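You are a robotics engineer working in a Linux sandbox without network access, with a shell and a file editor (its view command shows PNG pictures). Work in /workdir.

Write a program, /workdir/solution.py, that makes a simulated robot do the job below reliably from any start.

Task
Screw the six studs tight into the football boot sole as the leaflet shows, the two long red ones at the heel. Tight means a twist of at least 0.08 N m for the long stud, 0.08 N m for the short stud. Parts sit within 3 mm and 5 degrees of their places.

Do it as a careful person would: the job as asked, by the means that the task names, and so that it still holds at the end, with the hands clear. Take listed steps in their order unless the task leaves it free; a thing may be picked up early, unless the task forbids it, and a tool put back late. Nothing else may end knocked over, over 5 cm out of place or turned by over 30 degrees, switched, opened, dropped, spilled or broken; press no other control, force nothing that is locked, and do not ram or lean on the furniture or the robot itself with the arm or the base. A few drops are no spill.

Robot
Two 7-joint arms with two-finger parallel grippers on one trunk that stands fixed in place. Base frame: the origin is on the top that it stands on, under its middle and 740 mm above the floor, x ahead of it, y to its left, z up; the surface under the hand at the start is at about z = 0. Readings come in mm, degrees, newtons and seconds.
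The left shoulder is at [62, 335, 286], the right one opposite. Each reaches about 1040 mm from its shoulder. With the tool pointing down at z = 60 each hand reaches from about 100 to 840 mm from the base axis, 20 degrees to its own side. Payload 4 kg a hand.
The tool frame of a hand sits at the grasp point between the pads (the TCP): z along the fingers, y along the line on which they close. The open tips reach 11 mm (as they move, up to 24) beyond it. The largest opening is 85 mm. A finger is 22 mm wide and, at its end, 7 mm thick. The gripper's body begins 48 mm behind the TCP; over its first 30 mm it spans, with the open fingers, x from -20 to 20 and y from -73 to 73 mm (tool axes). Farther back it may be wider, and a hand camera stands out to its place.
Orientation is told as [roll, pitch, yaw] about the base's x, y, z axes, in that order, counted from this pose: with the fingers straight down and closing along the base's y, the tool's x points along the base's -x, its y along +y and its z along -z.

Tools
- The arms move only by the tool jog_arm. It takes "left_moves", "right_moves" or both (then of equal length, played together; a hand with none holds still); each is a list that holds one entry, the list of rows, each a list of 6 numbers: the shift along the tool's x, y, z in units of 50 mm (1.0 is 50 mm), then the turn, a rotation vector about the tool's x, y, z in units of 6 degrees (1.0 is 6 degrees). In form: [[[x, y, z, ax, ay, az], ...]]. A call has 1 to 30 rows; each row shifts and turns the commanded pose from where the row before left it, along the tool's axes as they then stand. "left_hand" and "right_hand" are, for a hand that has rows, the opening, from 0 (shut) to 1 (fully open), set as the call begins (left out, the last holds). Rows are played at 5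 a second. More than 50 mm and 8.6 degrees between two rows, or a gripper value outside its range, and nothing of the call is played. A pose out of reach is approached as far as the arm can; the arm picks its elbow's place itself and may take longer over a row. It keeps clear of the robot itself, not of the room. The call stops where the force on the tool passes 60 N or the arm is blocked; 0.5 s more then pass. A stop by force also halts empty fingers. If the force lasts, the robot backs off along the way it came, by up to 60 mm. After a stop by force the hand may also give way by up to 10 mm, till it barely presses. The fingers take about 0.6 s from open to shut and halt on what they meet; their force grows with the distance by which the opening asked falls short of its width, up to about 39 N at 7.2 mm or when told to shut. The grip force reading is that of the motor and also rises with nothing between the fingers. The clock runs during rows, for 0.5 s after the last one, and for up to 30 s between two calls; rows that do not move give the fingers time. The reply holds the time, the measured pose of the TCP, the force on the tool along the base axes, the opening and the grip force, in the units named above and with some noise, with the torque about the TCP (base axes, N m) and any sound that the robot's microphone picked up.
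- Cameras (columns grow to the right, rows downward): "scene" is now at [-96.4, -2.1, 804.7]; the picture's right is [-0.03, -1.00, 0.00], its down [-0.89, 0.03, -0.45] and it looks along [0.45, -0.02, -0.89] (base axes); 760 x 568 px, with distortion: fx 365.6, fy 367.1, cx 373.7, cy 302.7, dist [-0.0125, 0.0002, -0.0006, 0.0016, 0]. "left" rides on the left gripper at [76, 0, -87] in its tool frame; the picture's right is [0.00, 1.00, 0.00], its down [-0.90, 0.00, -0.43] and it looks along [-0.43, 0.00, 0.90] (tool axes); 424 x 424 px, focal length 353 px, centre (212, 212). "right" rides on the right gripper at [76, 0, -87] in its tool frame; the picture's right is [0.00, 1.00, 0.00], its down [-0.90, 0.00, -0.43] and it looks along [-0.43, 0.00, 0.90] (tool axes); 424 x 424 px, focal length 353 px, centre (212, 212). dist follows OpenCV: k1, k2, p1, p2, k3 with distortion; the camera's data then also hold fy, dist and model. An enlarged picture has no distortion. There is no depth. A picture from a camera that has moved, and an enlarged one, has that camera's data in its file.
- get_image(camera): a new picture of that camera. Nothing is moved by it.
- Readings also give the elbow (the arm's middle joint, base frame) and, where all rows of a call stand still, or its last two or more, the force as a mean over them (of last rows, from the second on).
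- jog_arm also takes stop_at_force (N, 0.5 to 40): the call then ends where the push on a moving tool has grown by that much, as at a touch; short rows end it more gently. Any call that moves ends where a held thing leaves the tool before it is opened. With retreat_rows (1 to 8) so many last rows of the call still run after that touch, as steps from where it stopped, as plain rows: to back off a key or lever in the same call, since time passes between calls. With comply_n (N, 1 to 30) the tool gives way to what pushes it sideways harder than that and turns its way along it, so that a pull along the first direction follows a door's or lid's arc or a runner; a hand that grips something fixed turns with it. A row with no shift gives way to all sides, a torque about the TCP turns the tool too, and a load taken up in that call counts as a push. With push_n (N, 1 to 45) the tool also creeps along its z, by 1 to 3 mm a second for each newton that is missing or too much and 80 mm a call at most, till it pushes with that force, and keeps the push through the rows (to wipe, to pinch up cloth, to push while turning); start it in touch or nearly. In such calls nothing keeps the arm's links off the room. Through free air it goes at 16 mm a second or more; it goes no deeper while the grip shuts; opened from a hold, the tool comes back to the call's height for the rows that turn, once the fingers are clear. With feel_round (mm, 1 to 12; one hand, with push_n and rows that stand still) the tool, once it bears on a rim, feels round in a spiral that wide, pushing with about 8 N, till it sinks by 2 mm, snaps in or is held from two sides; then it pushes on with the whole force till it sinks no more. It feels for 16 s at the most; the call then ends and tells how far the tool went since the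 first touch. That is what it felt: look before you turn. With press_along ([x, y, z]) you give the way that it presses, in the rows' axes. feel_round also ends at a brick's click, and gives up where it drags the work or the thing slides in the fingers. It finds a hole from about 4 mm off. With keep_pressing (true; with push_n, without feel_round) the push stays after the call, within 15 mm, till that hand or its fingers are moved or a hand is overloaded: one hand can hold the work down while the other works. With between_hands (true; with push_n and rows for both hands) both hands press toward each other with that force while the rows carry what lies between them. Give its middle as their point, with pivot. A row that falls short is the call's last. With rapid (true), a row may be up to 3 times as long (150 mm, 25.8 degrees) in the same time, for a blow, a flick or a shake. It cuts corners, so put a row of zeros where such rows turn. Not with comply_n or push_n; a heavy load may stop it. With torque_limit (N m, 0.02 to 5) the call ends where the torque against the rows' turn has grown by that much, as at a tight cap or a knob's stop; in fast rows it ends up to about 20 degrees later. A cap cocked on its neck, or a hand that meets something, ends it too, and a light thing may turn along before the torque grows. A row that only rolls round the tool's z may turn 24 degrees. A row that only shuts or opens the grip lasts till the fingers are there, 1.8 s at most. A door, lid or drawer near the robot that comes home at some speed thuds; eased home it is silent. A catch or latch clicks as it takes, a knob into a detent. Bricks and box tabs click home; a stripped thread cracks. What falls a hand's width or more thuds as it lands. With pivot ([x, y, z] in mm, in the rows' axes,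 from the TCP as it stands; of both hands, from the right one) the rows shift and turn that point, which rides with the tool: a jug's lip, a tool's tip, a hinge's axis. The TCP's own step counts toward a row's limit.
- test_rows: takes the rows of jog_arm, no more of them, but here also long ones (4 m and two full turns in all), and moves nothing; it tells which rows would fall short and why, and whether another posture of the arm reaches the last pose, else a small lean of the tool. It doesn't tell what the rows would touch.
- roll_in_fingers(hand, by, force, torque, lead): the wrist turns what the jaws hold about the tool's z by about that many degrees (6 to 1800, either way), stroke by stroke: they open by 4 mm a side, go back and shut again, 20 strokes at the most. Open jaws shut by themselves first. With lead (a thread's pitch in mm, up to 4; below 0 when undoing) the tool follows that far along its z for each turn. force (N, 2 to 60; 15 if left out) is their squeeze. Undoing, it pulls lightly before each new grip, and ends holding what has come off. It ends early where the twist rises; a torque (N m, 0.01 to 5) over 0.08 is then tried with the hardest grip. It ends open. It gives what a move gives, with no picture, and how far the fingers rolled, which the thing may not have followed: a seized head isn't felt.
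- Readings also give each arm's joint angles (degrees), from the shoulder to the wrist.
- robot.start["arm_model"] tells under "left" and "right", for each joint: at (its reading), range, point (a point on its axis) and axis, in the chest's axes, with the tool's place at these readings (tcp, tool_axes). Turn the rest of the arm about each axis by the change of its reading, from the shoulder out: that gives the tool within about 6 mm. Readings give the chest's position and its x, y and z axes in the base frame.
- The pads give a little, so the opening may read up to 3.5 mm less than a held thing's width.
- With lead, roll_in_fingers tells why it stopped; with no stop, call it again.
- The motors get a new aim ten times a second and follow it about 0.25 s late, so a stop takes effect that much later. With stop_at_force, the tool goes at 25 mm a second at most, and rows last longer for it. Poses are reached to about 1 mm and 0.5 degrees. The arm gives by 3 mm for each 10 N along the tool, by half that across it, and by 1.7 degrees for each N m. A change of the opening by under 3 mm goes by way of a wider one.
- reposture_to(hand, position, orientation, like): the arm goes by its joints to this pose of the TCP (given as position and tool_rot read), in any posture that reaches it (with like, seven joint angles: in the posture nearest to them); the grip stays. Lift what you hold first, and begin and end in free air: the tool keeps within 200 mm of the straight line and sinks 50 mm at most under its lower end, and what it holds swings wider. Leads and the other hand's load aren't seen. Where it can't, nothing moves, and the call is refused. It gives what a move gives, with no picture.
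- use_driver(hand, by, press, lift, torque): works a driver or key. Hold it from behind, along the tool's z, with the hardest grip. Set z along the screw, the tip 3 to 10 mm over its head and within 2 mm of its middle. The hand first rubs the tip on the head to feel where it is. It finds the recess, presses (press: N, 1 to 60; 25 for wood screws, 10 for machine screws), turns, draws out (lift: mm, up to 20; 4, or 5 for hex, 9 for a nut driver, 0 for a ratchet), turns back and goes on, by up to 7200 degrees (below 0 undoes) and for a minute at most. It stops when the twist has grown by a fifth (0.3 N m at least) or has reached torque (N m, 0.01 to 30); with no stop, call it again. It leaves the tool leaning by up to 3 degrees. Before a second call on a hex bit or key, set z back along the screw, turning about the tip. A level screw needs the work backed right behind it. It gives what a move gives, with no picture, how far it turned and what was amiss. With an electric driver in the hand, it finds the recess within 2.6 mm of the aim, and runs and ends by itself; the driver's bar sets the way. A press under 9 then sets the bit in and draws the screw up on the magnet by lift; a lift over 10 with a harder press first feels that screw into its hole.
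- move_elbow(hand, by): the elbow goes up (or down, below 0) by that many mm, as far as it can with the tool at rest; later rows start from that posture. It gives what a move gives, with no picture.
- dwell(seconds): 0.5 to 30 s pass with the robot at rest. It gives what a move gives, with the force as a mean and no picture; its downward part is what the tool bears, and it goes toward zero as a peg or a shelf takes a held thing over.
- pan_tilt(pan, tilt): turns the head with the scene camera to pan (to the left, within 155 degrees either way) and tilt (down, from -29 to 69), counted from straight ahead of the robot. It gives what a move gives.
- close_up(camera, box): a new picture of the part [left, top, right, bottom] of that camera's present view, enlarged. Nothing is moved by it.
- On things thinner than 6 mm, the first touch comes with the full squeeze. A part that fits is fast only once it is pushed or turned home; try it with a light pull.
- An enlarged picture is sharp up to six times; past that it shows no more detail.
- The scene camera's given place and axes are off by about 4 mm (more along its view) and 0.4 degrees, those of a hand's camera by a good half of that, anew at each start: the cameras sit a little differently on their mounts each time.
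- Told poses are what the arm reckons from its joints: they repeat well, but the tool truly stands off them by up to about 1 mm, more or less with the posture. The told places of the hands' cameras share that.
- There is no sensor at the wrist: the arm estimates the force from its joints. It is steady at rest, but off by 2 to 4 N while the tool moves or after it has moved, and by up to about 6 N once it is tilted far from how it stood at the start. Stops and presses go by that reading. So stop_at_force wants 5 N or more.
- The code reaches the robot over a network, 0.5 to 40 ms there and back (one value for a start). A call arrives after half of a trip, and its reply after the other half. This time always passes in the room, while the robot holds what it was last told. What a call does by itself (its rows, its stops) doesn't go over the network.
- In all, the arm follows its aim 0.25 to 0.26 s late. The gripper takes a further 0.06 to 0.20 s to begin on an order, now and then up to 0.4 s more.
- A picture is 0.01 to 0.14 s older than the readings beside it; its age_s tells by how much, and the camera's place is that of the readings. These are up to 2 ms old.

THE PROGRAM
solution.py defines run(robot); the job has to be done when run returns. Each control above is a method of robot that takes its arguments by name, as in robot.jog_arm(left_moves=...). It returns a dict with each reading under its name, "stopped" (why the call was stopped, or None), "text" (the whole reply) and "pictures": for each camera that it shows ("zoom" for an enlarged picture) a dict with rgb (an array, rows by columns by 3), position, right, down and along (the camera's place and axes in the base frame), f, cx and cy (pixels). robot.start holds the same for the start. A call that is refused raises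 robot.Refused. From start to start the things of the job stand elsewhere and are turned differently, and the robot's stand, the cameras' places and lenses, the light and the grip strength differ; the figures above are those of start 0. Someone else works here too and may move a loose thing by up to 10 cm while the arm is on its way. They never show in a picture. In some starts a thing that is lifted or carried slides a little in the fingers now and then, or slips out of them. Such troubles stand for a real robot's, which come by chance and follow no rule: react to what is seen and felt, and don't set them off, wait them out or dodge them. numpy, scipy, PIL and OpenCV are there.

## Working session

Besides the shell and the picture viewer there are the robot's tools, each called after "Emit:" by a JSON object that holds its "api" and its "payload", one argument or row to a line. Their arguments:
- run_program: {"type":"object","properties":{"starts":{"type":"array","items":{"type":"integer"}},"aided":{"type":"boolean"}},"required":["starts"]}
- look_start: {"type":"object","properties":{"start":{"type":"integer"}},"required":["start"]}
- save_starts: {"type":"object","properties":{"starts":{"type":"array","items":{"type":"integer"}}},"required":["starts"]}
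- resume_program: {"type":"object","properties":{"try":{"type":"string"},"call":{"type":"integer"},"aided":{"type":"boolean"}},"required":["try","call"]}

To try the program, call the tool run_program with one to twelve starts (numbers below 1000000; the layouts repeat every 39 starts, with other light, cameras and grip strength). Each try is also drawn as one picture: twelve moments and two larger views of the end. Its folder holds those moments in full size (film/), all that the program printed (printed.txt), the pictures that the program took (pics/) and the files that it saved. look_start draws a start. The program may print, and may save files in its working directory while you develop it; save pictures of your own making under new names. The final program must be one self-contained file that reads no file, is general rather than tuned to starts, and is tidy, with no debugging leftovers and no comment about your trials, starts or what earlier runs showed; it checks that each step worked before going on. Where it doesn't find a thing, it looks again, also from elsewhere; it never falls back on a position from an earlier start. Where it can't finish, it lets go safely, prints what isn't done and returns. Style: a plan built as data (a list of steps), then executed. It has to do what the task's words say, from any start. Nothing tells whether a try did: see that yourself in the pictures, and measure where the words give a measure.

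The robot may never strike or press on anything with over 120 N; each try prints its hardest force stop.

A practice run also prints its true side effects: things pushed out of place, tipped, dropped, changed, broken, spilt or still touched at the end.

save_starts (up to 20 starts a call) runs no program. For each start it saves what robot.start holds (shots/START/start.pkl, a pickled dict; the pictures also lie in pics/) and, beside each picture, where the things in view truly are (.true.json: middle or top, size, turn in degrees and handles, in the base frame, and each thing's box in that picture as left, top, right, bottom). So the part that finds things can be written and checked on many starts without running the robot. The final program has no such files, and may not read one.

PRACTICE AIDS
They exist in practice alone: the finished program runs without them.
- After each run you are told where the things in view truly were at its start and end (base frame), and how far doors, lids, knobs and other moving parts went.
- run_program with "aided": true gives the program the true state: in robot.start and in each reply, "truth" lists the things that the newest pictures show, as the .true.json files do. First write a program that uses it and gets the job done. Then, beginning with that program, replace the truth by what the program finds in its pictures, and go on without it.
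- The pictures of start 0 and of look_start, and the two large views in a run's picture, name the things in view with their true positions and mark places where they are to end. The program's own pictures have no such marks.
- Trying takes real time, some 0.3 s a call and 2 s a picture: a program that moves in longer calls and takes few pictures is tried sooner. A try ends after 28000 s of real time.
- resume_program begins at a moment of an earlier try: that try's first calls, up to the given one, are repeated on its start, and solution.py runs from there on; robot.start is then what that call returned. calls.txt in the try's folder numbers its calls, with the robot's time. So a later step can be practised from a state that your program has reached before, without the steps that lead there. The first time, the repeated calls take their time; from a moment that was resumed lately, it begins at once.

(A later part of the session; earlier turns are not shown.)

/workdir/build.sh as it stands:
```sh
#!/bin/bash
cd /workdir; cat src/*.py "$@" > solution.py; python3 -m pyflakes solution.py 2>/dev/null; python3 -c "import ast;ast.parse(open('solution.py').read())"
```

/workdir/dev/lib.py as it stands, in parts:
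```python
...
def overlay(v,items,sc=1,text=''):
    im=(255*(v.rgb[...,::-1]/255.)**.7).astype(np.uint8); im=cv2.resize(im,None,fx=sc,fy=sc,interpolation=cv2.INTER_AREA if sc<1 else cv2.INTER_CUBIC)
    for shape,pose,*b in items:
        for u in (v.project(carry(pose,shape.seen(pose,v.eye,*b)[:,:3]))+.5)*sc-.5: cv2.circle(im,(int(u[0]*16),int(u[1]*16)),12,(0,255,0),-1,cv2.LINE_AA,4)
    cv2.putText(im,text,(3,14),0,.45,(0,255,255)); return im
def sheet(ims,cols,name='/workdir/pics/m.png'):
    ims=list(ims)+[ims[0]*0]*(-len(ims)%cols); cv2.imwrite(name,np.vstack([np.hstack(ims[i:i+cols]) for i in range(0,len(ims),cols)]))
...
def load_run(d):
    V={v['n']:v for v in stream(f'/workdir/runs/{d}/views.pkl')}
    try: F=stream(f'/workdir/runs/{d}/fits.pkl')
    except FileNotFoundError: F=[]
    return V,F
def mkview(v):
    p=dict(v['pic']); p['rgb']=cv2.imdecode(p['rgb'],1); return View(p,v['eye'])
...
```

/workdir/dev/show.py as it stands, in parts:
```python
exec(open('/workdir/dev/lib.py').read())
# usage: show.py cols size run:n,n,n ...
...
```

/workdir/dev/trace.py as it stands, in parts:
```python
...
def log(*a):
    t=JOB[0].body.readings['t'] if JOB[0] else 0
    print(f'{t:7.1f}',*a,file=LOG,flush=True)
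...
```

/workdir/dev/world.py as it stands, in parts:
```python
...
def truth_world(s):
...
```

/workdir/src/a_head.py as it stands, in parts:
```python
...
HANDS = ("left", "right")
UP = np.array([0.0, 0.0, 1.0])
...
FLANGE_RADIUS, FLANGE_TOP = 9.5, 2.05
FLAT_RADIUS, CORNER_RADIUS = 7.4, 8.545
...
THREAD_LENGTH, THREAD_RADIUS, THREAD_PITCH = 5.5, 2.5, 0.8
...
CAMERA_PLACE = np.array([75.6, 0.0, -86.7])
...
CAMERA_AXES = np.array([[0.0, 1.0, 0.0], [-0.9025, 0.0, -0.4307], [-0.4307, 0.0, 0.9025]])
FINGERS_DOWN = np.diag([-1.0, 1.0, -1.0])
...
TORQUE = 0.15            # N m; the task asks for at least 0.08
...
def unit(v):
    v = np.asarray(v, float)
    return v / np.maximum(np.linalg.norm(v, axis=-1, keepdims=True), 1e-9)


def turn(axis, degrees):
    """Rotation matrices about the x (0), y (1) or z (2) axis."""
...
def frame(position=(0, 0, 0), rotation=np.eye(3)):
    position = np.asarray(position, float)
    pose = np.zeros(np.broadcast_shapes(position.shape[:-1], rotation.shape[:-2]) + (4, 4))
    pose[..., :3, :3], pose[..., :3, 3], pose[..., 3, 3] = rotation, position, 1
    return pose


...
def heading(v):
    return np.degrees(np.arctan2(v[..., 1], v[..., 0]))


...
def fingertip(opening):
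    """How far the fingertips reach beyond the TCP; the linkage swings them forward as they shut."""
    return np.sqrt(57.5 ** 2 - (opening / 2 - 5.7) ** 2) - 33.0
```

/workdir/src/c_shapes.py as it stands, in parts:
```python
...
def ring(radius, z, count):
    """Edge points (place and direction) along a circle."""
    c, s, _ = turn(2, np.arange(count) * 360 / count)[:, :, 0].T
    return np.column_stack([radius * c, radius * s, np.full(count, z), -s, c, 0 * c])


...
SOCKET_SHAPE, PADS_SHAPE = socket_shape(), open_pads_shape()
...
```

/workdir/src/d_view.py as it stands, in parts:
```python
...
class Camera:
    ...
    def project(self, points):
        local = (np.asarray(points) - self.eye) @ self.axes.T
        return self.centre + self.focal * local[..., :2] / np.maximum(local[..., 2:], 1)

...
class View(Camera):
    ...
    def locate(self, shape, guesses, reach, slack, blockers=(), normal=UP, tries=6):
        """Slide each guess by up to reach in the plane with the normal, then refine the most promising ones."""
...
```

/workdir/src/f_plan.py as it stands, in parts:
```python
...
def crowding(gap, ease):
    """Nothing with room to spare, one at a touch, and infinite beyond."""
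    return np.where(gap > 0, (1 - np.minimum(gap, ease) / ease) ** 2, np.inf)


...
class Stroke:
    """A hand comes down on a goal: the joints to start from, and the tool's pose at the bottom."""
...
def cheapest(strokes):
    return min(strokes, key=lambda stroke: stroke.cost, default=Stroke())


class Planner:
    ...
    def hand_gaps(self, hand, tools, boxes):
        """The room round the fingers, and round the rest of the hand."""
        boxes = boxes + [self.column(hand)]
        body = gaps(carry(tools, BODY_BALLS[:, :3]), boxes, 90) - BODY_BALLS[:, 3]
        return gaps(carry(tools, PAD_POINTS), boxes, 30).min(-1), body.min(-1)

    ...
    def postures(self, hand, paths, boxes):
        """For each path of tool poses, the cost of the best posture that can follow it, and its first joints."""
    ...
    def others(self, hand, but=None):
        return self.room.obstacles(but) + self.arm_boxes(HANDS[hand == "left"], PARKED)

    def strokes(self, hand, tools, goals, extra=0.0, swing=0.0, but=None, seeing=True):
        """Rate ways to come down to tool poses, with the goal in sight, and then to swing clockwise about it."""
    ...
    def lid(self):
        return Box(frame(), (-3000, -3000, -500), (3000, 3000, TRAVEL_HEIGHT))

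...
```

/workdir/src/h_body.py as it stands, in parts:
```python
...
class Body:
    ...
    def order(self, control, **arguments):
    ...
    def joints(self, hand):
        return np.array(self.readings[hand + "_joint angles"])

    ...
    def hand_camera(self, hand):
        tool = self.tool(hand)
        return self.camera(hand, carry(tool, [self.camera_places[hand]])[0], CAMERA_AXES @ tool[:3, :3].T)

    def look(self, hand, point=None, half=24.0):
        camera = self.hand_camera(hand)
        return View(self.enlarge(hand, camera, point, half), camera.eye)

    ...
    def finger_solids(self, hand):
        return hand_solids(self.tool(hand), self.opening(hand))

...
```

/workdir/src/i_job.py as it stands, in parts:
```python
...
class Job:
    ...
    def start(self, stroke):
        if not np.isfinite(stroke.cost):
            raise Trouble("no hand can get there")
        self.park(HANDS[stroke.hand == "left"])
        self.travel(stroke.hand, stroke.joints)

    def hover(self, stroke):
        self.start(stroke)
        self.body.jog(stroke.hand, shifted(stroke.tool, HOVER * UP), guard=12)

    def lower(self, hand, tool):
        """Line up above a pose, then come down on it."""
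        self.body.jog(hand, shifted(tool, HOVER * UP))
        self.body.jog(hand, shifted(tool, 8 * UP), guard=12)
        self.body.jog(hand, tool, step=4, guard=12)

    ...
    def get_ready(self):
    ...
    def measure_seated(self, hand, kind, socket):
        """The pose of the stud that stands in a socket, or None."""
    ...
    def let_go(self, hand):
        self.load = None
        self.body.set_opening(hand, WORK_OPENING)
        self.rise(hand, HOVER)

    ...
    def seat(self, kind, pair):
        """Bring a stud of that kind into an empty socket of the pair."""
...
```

```bash
cd /workdir && sed -i 's/    extra=\[l for l in r\[.text.\].split(.\\n.) if not l.startswith((/    extra=[l for l in r["text"].split("\\n") if "joints allow" not in l and not l.startswith((/' dev/trace.py && grep -n 'extra=\[' dev/trace.py && cat > dev/exp.py <<'E'

def _run(robot):
    job=Job(robot); job.get_ready(); B=job.body; P=job.planner
    for hand in HANDS:
        # mast from the side
        side=1 if hand=='left' else -1
        best=None
        for tgt,eye in (((0,0,170),(260,side*300,300)),):
            tgt=np.array(tgt,float); eye=np.array(eye,float); a=unit(tgt-eye); r=unit(np.cross(a,UP)); d=np.cross(a,r)
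            Rs=np.array([ (turn(2,k)@np.array([r,d,a])).T@CAMERA_AXES for k in range(0,360,30)])
            tools=frame(eye-Rs@CAMERA_PLACE,Rs); c,j=P.postures(hand,tools[:,None],P.others(hand)); c+=crowding(np.minimum(*P.hand_gaps(hand,tools,P.others(hand)+[P.lid()]))-8,20)
            i=c.argmin()
            try:
                job.start(Stroke(c[i],hand,j[i],tools[i])); B.order('dwell',seconds=.5); log('MAST',B.look(hand).n)
            except Trouble: pass
        name='middle 1'; place=job.room.socket(name)
        for yaw in range(0,360,60):
            tool=frame(place+30*UP,turn(2,yaw)@FINGERS_DOWN)
            st=cheapest(P.strokes(hand,tool[None],frame(place)).values())
            if st.hand is None: continue
            try: job.hover(st)
            except Trouble: continue
            v=B.look(hand,place,28); sc,p=v.locate(SOCKET_SHAPE,[frame(place)],16,(3,3,3,.01,.01,.01),B.finger_solids(hand))
            log('CIRCLE',hand,yaw,heading(B.tool(hand)[:3,0]).round(1),*p[:3,3].round(2),*B.hand_camera(hand).eye.round(2))
    job.seat('long','heel')
    socket=list(job.room.seated)[0]; hand=min(HANDS,key=lambda h:B.tool(h)[2,3])
    stud=job.measure_seated(hand,'long',socket)
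    tools = stud @ frame([0, 0, fingertip(2 * FLAT_RADIUS) + FLANGE_TOP + 1.6], turn(2, np.arange(0, 360, 60)))@frame(rotation=FINGERS_DOWN)
    st=cheapest(P.strokes(hand, tools, stud, swing=185, but=socket).values())
    job.hover(st); job.lower(hand,st.tool)
    for by in (180,180,120,120,60,60,180):
        t0=B.tool(hand); q0=B.joints(hand)
        r=B.order("roll_in_fingers", hand=hand, by=by, force=15, torque=TORQUE, lead=THREAD_PITCH)
        log('ROLL',by,q0.round(),B.joints(hand).round(),heading(t0[:3,0]).round(1),heading(B.tool(hand)[:3,0]).round(1))
        n=int(np.ceil(by/23))
        B.order('jog_arm',**{hand+'_moves':[[[0,0,0,0,0,0]]*1+[[0,0,0,0,0,-by/n/6]]*n]})
    job.let_go(hand); job.measure_seated(hand,'long',socket)
E
./build.sh dev/trace.py dev/exp.py
```

```text
27:    extra=[l for l in r["text"].split("\n") if "joints allow" not in l and not l.startswith(('left_','right_','chest','head','t:')) and l.strip()]
```

Emit:
{"api": "run_program", "payload": {
  "starts": [5,8,35]
}}

```text
start 5: the program ran to its end; ended at 276 s after 129 calls; force stops 0; side effects: none; picture: runs/014_start5/film.png
truly, at the start (base frame, mm): boot sole middle [258.0, 100.0, 29.0], turned -175.0 degrees; long stud middle [368.0, -337.0, 12.0], turned -144.0 degrees; long stud middle [275.0, 500.0, 12.0], turned 71.0 degrees; short stud middle [207.0, 283.0, 19.0], turned 88.0 degrees; short stud middle [235.0, -180.0, 10.0], turned -137.0 degrees; short stud middle [264.0, 411.0, 19.0], turned -10.0 degrees; short stud middle [294.0, -393.0, 19.0], turned -62.0 degrees; studding leaflet middle [542.0, 300.0, 133.0], turned -83.0 degrees; stud board middle [220.0, 370.0, 11.0], turned -87.0 degrees; second stud board middle [246.0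, -306.0, 11.0], turned -90.0 degrees
truly, at the end (base frame, mm): boot sole middle [259.0, 100.0, 29.0], turned -175.0 degrees; long stud middle [368.0, -337.0, 12.0], turned -144.0 degrees; long stud middle [357.0, 129.0, 68.0], turned -128.0 degrees; short stud middle [207.0, 283.0, 19.0], turned 88.0 degrees; short stud middle [235.0, -180.0, 10.0], turned -137.0 degrees; short stud middle [294.0, -393.0, 19.0], turned -62.0 degrees; studding leaflet middle [542.0, 300.0, 133.0], turned -83.0 degrees; stud board middle [220.0, 370.0, 11.0], turned -87.0 degrees
end 276.3 [] 186 MB 11 cpu

start 8: the program ran to its end; ended at 267 s after 124 calls; force stops 0; side effects: none; picture: runs/014_start8/film.png
truly, at the start (base frame, mm): boot sole middle [344.0, 66.0, 29.0], turned -173.0 degrees; long stud middle [373.0, -322.0, 21.0], turned 69.0 degrees; long stud middle [227.0, 399.0, 21.0], turned -62.0 degrees; short stud middle [164.0, 311.0, 10.0], turned 42.0 degrees; short stud middle [184.0, -302.0, 10.0], turned 152.0 degrees; short stud middle [306.0, 334.0, 19.0], turned -35.0 degrees; short stud middle [195.0, -367.0, 10.0], turned 116.0 degrees; studding leaflet middle [616.0, 255.0, 133.0], turned -89.0 degrees; second stud board middle [298.0, -352.0, 11.0], turned -90.0 degrees; stud board middle [300.0, 315.0, 11.0], turned -96.0 degrees
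truly, at the end (base frame, mm): boot sole middle [344.0, 66.0, 29.0], turned -173.0 degrees; long stud middle [373.0, -322.0, 21.0], turned 69.0 degrees; long stud middle [441.0, 99.0, 68.0], turned 95.0 degrees; short stud middle [164.0, 311.0, 10.0], turned 42.0 degrees; short stud middle [184.0, -302.0, 10.0], turned 152.0 degrees; short stud middle [306.0, 334.0, 19.0], turned -35.0 degrees; short stud middle [195.0, -367.0, 10.0], turned 116.0 degrees; studding leaflet middle [616.0, 255.0, 133.0], turned -89.0 degrees; stud board middle [300.0, 315.0, 11.0], turned -96.0 degrees
end 267.0 [] 186 MB 11 cpu

start 35: the program ran to its end; ended at 287 s after 131 calls; force stops 0; side effects: none; picture: runs/014_start35/film.png
truly, at the start (base frame, mm): boot sole middle [220.0, 82.0, 29.0], turned -102.0 degrees; long stud middle [376.0, -314.0, 12.0], turned -98.0 degrees; long stud middle [257.0, 490.0, 12.0], turned -82.0 degrees; short stud middle [153.0, 368.0, 10.0], turned 165.0 degrees; short stud middle [267.0, -219.0, 19.0], turned 122.0 degrees; short stud middle [364.0, 392.0, 10.0], turned -64.0 degrees; short stud middle [251.0, -439.0, 10.0], turned -8.0 degrees; studding leaflet middle [502.0, 318.0, 133.0], turned -87.0 degrees; second stud board middle [247.0, -297.0, 11.0], turned -83.0 degrees; stud board middle [258.0, 378.0, 11.0], turned -90.0 degrees
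truly, at the end (base frame, mm): boot sole middle [220.0, 82.0, 29.0], turned -102.0 degrees; long stud middle [260.0, 176.0, 68.0], turned -171.0 degrees; long stud middle [257.0, 490.0, 12.0], turned -82.0 degrees; short stud middle [153.0, 368.0, 10.0], turned 165.0 degrees; short stud middle [267.0, -219.0, 19.0], turned 122.0 degrees; short stud middle [364.0, 392.0, 10.0], turned -64.0 degrees; short stud middle [251.0, -439.0, 10.0], turned -8.0 degrees; stud board middle [258.0, 378.0, 11.0], turned -90.0 degrees; studding leaflet middle [502.0, 318.0, 133.0], turned -87.0 degrees
end 286.7 [] 186 MB 11 cpu
```

```bash
cd /workdir; grep -hE 'camera|MAST|CIRCLE|!!' runs/014_start*/log.txt | cut -c1-150; grep -A40 'roll ' runs/014_start5/log.txt | cut -c1-220 | head -26
```

```text
    1.1    camera left [ 1.31 -1.29 -0.4 ]
   12.0    camera right [ 3.6   0.17 -0.8 ]
   43.4 MAST 9
   52.1 CIRCLE left 0 179.8 180.73 54.41 56.77 107.63 54.68 203.33
   58.7 CIRCLE left 60 -119.9 180.96 53.94 56.97 147.45 -11.59 203.43
   65.2 CIRCLE left 120 -60.1 181.24 54.09 57.05 224.09 -10.76 203.09
   71.7 CIRCLE left 180 0.0 181.58 54.22 57.11 260.41 55.78 203.8
   78.1 CIRCLE left 240 60.2 181.43 54.56 56.72 220.91 122.78 203.3
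   89.6 CIRCLE left 300 120.0 180.85 54.69 56.61 144.77 121.18 203.23
  106.5 MAST 16
  115.7 CIRCLE right 0 -179.9 180.13 54.36 56.54 104.65 55.13 203.66
  121.8 CIRCLE right 60 -120.0 180.35 53.87 56.45 144.46 -13.62 203.64
  140.0 CIRCLE right 120 -60.1 181.2 54.3 56.68 223.89 -13.14 203.94
  146.4 CIRCLE right 180 -0.0 181.27 55.06 56.6 263.1 54.47 203.3
  152.9 CIRCLE right 240 60.0 180.55 55.47 56.78 223.75 123.3 204.6
  159.4 CIRCLE right 300 119.9 180.01 55.02 56.52 144.91 123.44 203.54
    1.2    camera left [-0.06  1.15  1.4 ]
   12.0    camera right [2.73 0.51 0.38]
   30.4 MAST 8
   39.0 CIRCLE left 0 180.0 220.52 129.74 57.42 142.56 130.0 201.09
   44.8 CIRCLE left 60 -120.0 220.46 129.58 57.28 179.31 63.58 201.03
   51.2 CIRCLE left 120 -60.0 221.0 129.22 57.04 254.59 61.57 200.93
   57.6 CIRCLE left 180 -0.1 221.37 129.43 57.2 293.49 126.92 200.95
   63.7 CIRCLE left 240 59.9 221.16 130.04 57.5 256.94 193.58 201.46
   75.4 CIRCLE left 300 119.8 220.63 130.13 57.59 181.75 193.46 201.79
   90.3 MAST 15
   99.4 CIRCLE right 0 -179.7 220.61 129.86 56.94 139.61 128.15 202.48
  105.9 CIRCLE right 60 -120.0 220.72 129.04 56.65 178.77 60.35 202.56
  123.6 CIRCLE right 120 -59.9 220.9 129.28 56.63 256.87 60.25 202.12
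  130.0 CIRCLE right 180 0.0 221.51 129.33 56.88 297.78 127.09 202.68
  136.5 CIRCLE right 240 60.3 221.22 129.71 56.94 257.18 195.49 202.57
  142.9 CIRCLE right 300 119.9 220.76 130.14 57.03 179.56 195.49 201.22
    1.1    camera left [ 3.    3.25 -2.41]
   11.5    camera right [-1.68 -0.34  2.99]
   29.2 MAST 8
   39.7 CIRCLE left 0 -179.9 304.72 94.53 56.93 227.97 94.46 205.23
   46.1 CIRCLE left 60 -120.0 305.16 93.92 57.03 264.72 24.38 205.22
   52.6 CIRCLE left 120 -59.8 305.7 93.77 56.83 343.02 21.2 204.79
   59.0 CIRCLE left 180 0.2 306.09 94.42 56.87 384.75 88.52 205.05
   65.4 CIRCLE left 240 60.1 305.79 95.06 56.84 348.49 158.21 205.03
   71.7 CIRCLE left 300 119.9 304.96 94.91 56.76 270.12 161.21 204.98
   87.0 MAST 15
   96.7 CIRCLE right 0 179.9 304.75 94.71 57.57 232.42 90.29 200.53
  103.7 CIRCLE right 60 -120.2 304.8 93.86 57.19 269.04 27.62 198.98
  121.1 CIRCLE right 120 -60.0 305.75 93.53 57.05 344.56 27.45 199.96
  127.5 CIRCLE right 180 -0.1 306.25 93.95 57.17 379.68 91.81 200.03
  133.9 CIRCLE right 240 59.6 306.05 95.05 57.03 343.49 155.3 199.7
  140.4 CIRCLE right 300 120.1 305.54 95.32 57.52 269.38 155.58 199.83
  210.4    roll l [355.7 128.8  91.2] tilt 0.2 F [-0.7, -0.3, -0.8] w 22.7  fingers rolled: 180.0 strokes: 2
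  210.4 ROLL 180 [ 35.  26.   1. 120.  -0.  33. -56.] [  1.  35. -47. 119.  39.  42.  85.] 22.3 -158.0
  213.3    jog_ l [356.  128.2  90.4] tilt 0.2 F [-0.2, 0.9, -1.1] w 22.7 
  222.5    roll l [356.5 129.1  89.8] tilt 0.1 F [0.6, 0.0, -0.2] w 22.7  fingers rolled: 180.0 strokes: 2
  222.5 ROLL 180 [ 84.  52.  82. 122. -60.  65.   6.] [ 30.  27.  -6. 120.   5.  33. 119.] 22.3 -157.6
  225.7    jog_ l [356.9 127.9  90.3] tilt 0.2 F [-0.2, 0.6, -0.8] w 22.7 
  233.4    roll l [356.6 128.6  89.9] tilt 0.1 F [0.8, 0.1, -1.2] w 22.7  fingers rolled: 120.0 strokes: 2
  233.4 ROLL 120 [ 82.  46.  74. 122. -56.  58.   2.] [ 44.  26.  14. 121. -11.  34.  75.] 22.1 -97.8
  235.7    jog_ l [355.9 128.6  90.7] tilt 0.0 F [0.8, 0.8, -1.6] w 22.7 
  243.7    roll l [356.5 129.3  89.8] tilt 0.1 F [-0.1, 0.8, 0.0] w 22.7  fingers rolled: 120.0 strokes: 2
  243.7 ROLL 120 [ 80.  43.  70. 122. -52.  54.  -2.] [ 41.  26.  10. 121.  -8.  33.  72.] 22.4 -97.7
  246.0    jog_ l [357.  128.8  90.3] tilt 0.3 F [-0.5, -0.4, -1.8] w 22.7 
  252.3    roll l [357.1 128.5  90. ] tilt 0.0 F [0.5, 0.3, -1.3] w 22.7  fingers rolled: 60.0 strokes: 1
  252.3 ROLL 60 [ 81.  44.  72. 122. -54.  55.  -0.] [ 62.  30.  38. 122. -30.  38.  35.] 22.4 -37.8
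  253.6    jog_ l [356.7 128.7  90.3] tilt 0.1 F [-1.1, 0.1, -0.4] w 22.7 
  259.9    roll l [356.7 128.8  89.9] tilt 0.1 F [0.5, 1.5, -0.2] w 22.7  fingers rolled: 60.0 strokes: 1
  259.9 ROLL 60 [ 83.  50.  78. 122. -58.  62.   4.] [ 67.  32.  46. 122. -36.  41.  41.] 22.4 -38.0
  261.3    jog_ l [356.9 128.6  89.5] tilt 0.2 F [1.2, -1.8, 0.5] w 22.7 
  270.6    roll l [356.1 129.   89.2] tilt 0.1 F [0.4, -0.5, -1.1] w 22.7  fingers rolled: 180.0 strokes: 2
  270.6 ROLL 180 [ 84.  54.  84. 122. -61.  67.   8.] [ 30.  27.  -6. 121.   5.  33. 119.] 22.0 -157.9
  273.7    jog_ l [356.  128.9  90.1] tilt 0.1 F [-0.6, -1.2, -0.3] w 22.7 
  275.0    jog_ l [356.  129.1  89.9] tilt 0.1 F [-0.3, -1.3, 0.0] w 26.0 
  276.3    jog_ l [355.7 129.4 117.3] tilt 0.1 F [1.5, -0.2, -1.7] w 26.0 
  276.3    view 30 long 0.80 [357.41 129.    60.84] tilt 0.2 az 146 x 22.2 d [0.56 0.69 0.34] 0.1s
```

```bash
cd /workdir && cat > /tmp/r.py <<'E'
exec(open('/workdir/dev/lib.py').read())
V,F=load_run('014_start5'); ims=[]
for n in (8,15):
    v=mkview(V[n]); im=overlay(v,[],1.5)
    for x in range(-150,101,50):
        for z in range(0,500,50):
            u=(v.project(np.array([x,0,z]))+.5)*1.5; cv2.circle(im,tuple(u.astype(int)),2,(0,255,0),-1)
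            if z in(0,200) : cv2.putText(im,f'{x},{z}',tuple(u.astype(int)),0,.35,(0,255,255))
    for side in (-1,1):
      for z in (0,100,200,280):
        for u in (v.project(ring(56,z,24)[:,:3]+[62,335*side,0])+.5)*1.5: cv2.circle(im,tuple(u.clip(-9999,9999).astype(int)),1,(0,0,255),-1)
    ims.append(im); print(v.eye,v.axes[2])
sheet(ims,2)
E
python3 /tmp/r.py
```

```text
[260.33 298.51 298.91] [-0.62 -0.72 -0.31]
[ 260.65 -301.58  297.5 ] [-0.62  0.72 -0.31]
```

View /workdir/pics/m.png

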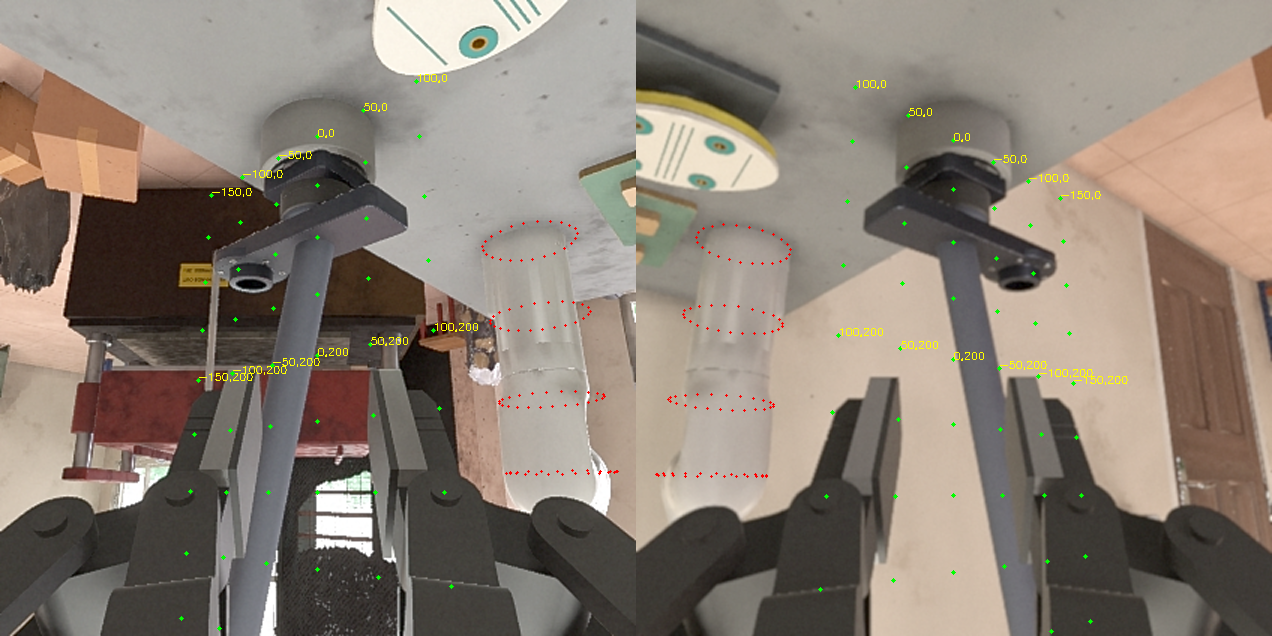

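```bash
cd /workdir && grep -B1 -A1 'roll ' runs/013_start8/log.txt | sed -E 's/tilt.*joints allow a turn about the tool.s z of:/allow/; s/tilt.*fingers rolled/rolled/' | cut -c1-110 | sed -n '9,32p'; python3 - <<'E'
exec(open('/workdir/dev/world.py').read())
C=[]
for s in range(39):
    room,P,J,d=truth_world(s); C.append(room.corner[:2])
C=np.array(C); print(C.min(0),C.max(0)); print(P.arms['left'].signs,P.arms['right'].signs)
E
```

```text
  244.3    jog_ r [443.2 100.6  90.1] allow [210.0, -210.0]
  272.9    roll r [441.4  98.9  90.5] rolled: 306.0 strokes: 4 stopped: the twist at the wrist rose to the tor
  274.2    jog_ r [441.4  98.9  90.5] allow [140.0, -280.0]
--
  289.7    jog_ r [443.4 100.6  89.1] allow [200.0, -220.0]
  300.5    roll r [443.4 100.8  88.9] rolled: 2.0 strokes: 2 stopped: the twist at the wrist rose to the torqu
  301.8    jog_ r [443.4 100.8  88.9] allow [200.0, -220.0]
--
  314.5    jog_ r [443.6 100.4  88.7] allow [200.0, -220.0]
  325.0    roll r [443.3 100.9  89. ] rolled: 2.0 strokes: 2 stopped: the twist at the wrist rose to the torqu
  326.3    jog_ r [443.3 100.9  89. ] allow [200.0, -220.0]
--
  338.8    jog_ r [444.  100.5  88.3] allow [200.0, -220.0]
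  350.1    roll r [443.5 100.9  88.3] rolled: 1.0 strokes: 2 stopped: the twist at the wrist rose to the torqu
  351.4    jog_ r [443.5 100.9  88.3] allow [200.0, -220.0]
--
  378.2    jog_ l [439.3 102.8  83.6] allow [240.0, -220.0]
  389.0    roll l [439.4 100.1  84.1] rolled: 1.0 strokes: 2 stopped: the twist at the wrist rose to the torqu
  390.3    jog_ l [439.4 100.1  84.1] allow [240.0, -220.0]
--
  468.4    jog_ l [444.   61.7  87.7] allow [270.0, -190.0]
  531.1    roll l [446.2  59.1  86.5] rolled: 970.0 strokes: 6
  532.4    jog_ l [446.2  59.1  86.5] allow [20.0, -360.0]
--
[646.78 446.99] [760.97 756.13]
[-1.  1.  1.  1.  1.  1.  1.] [ 1.  1. -1.  1. -1.  1. -1.]
```

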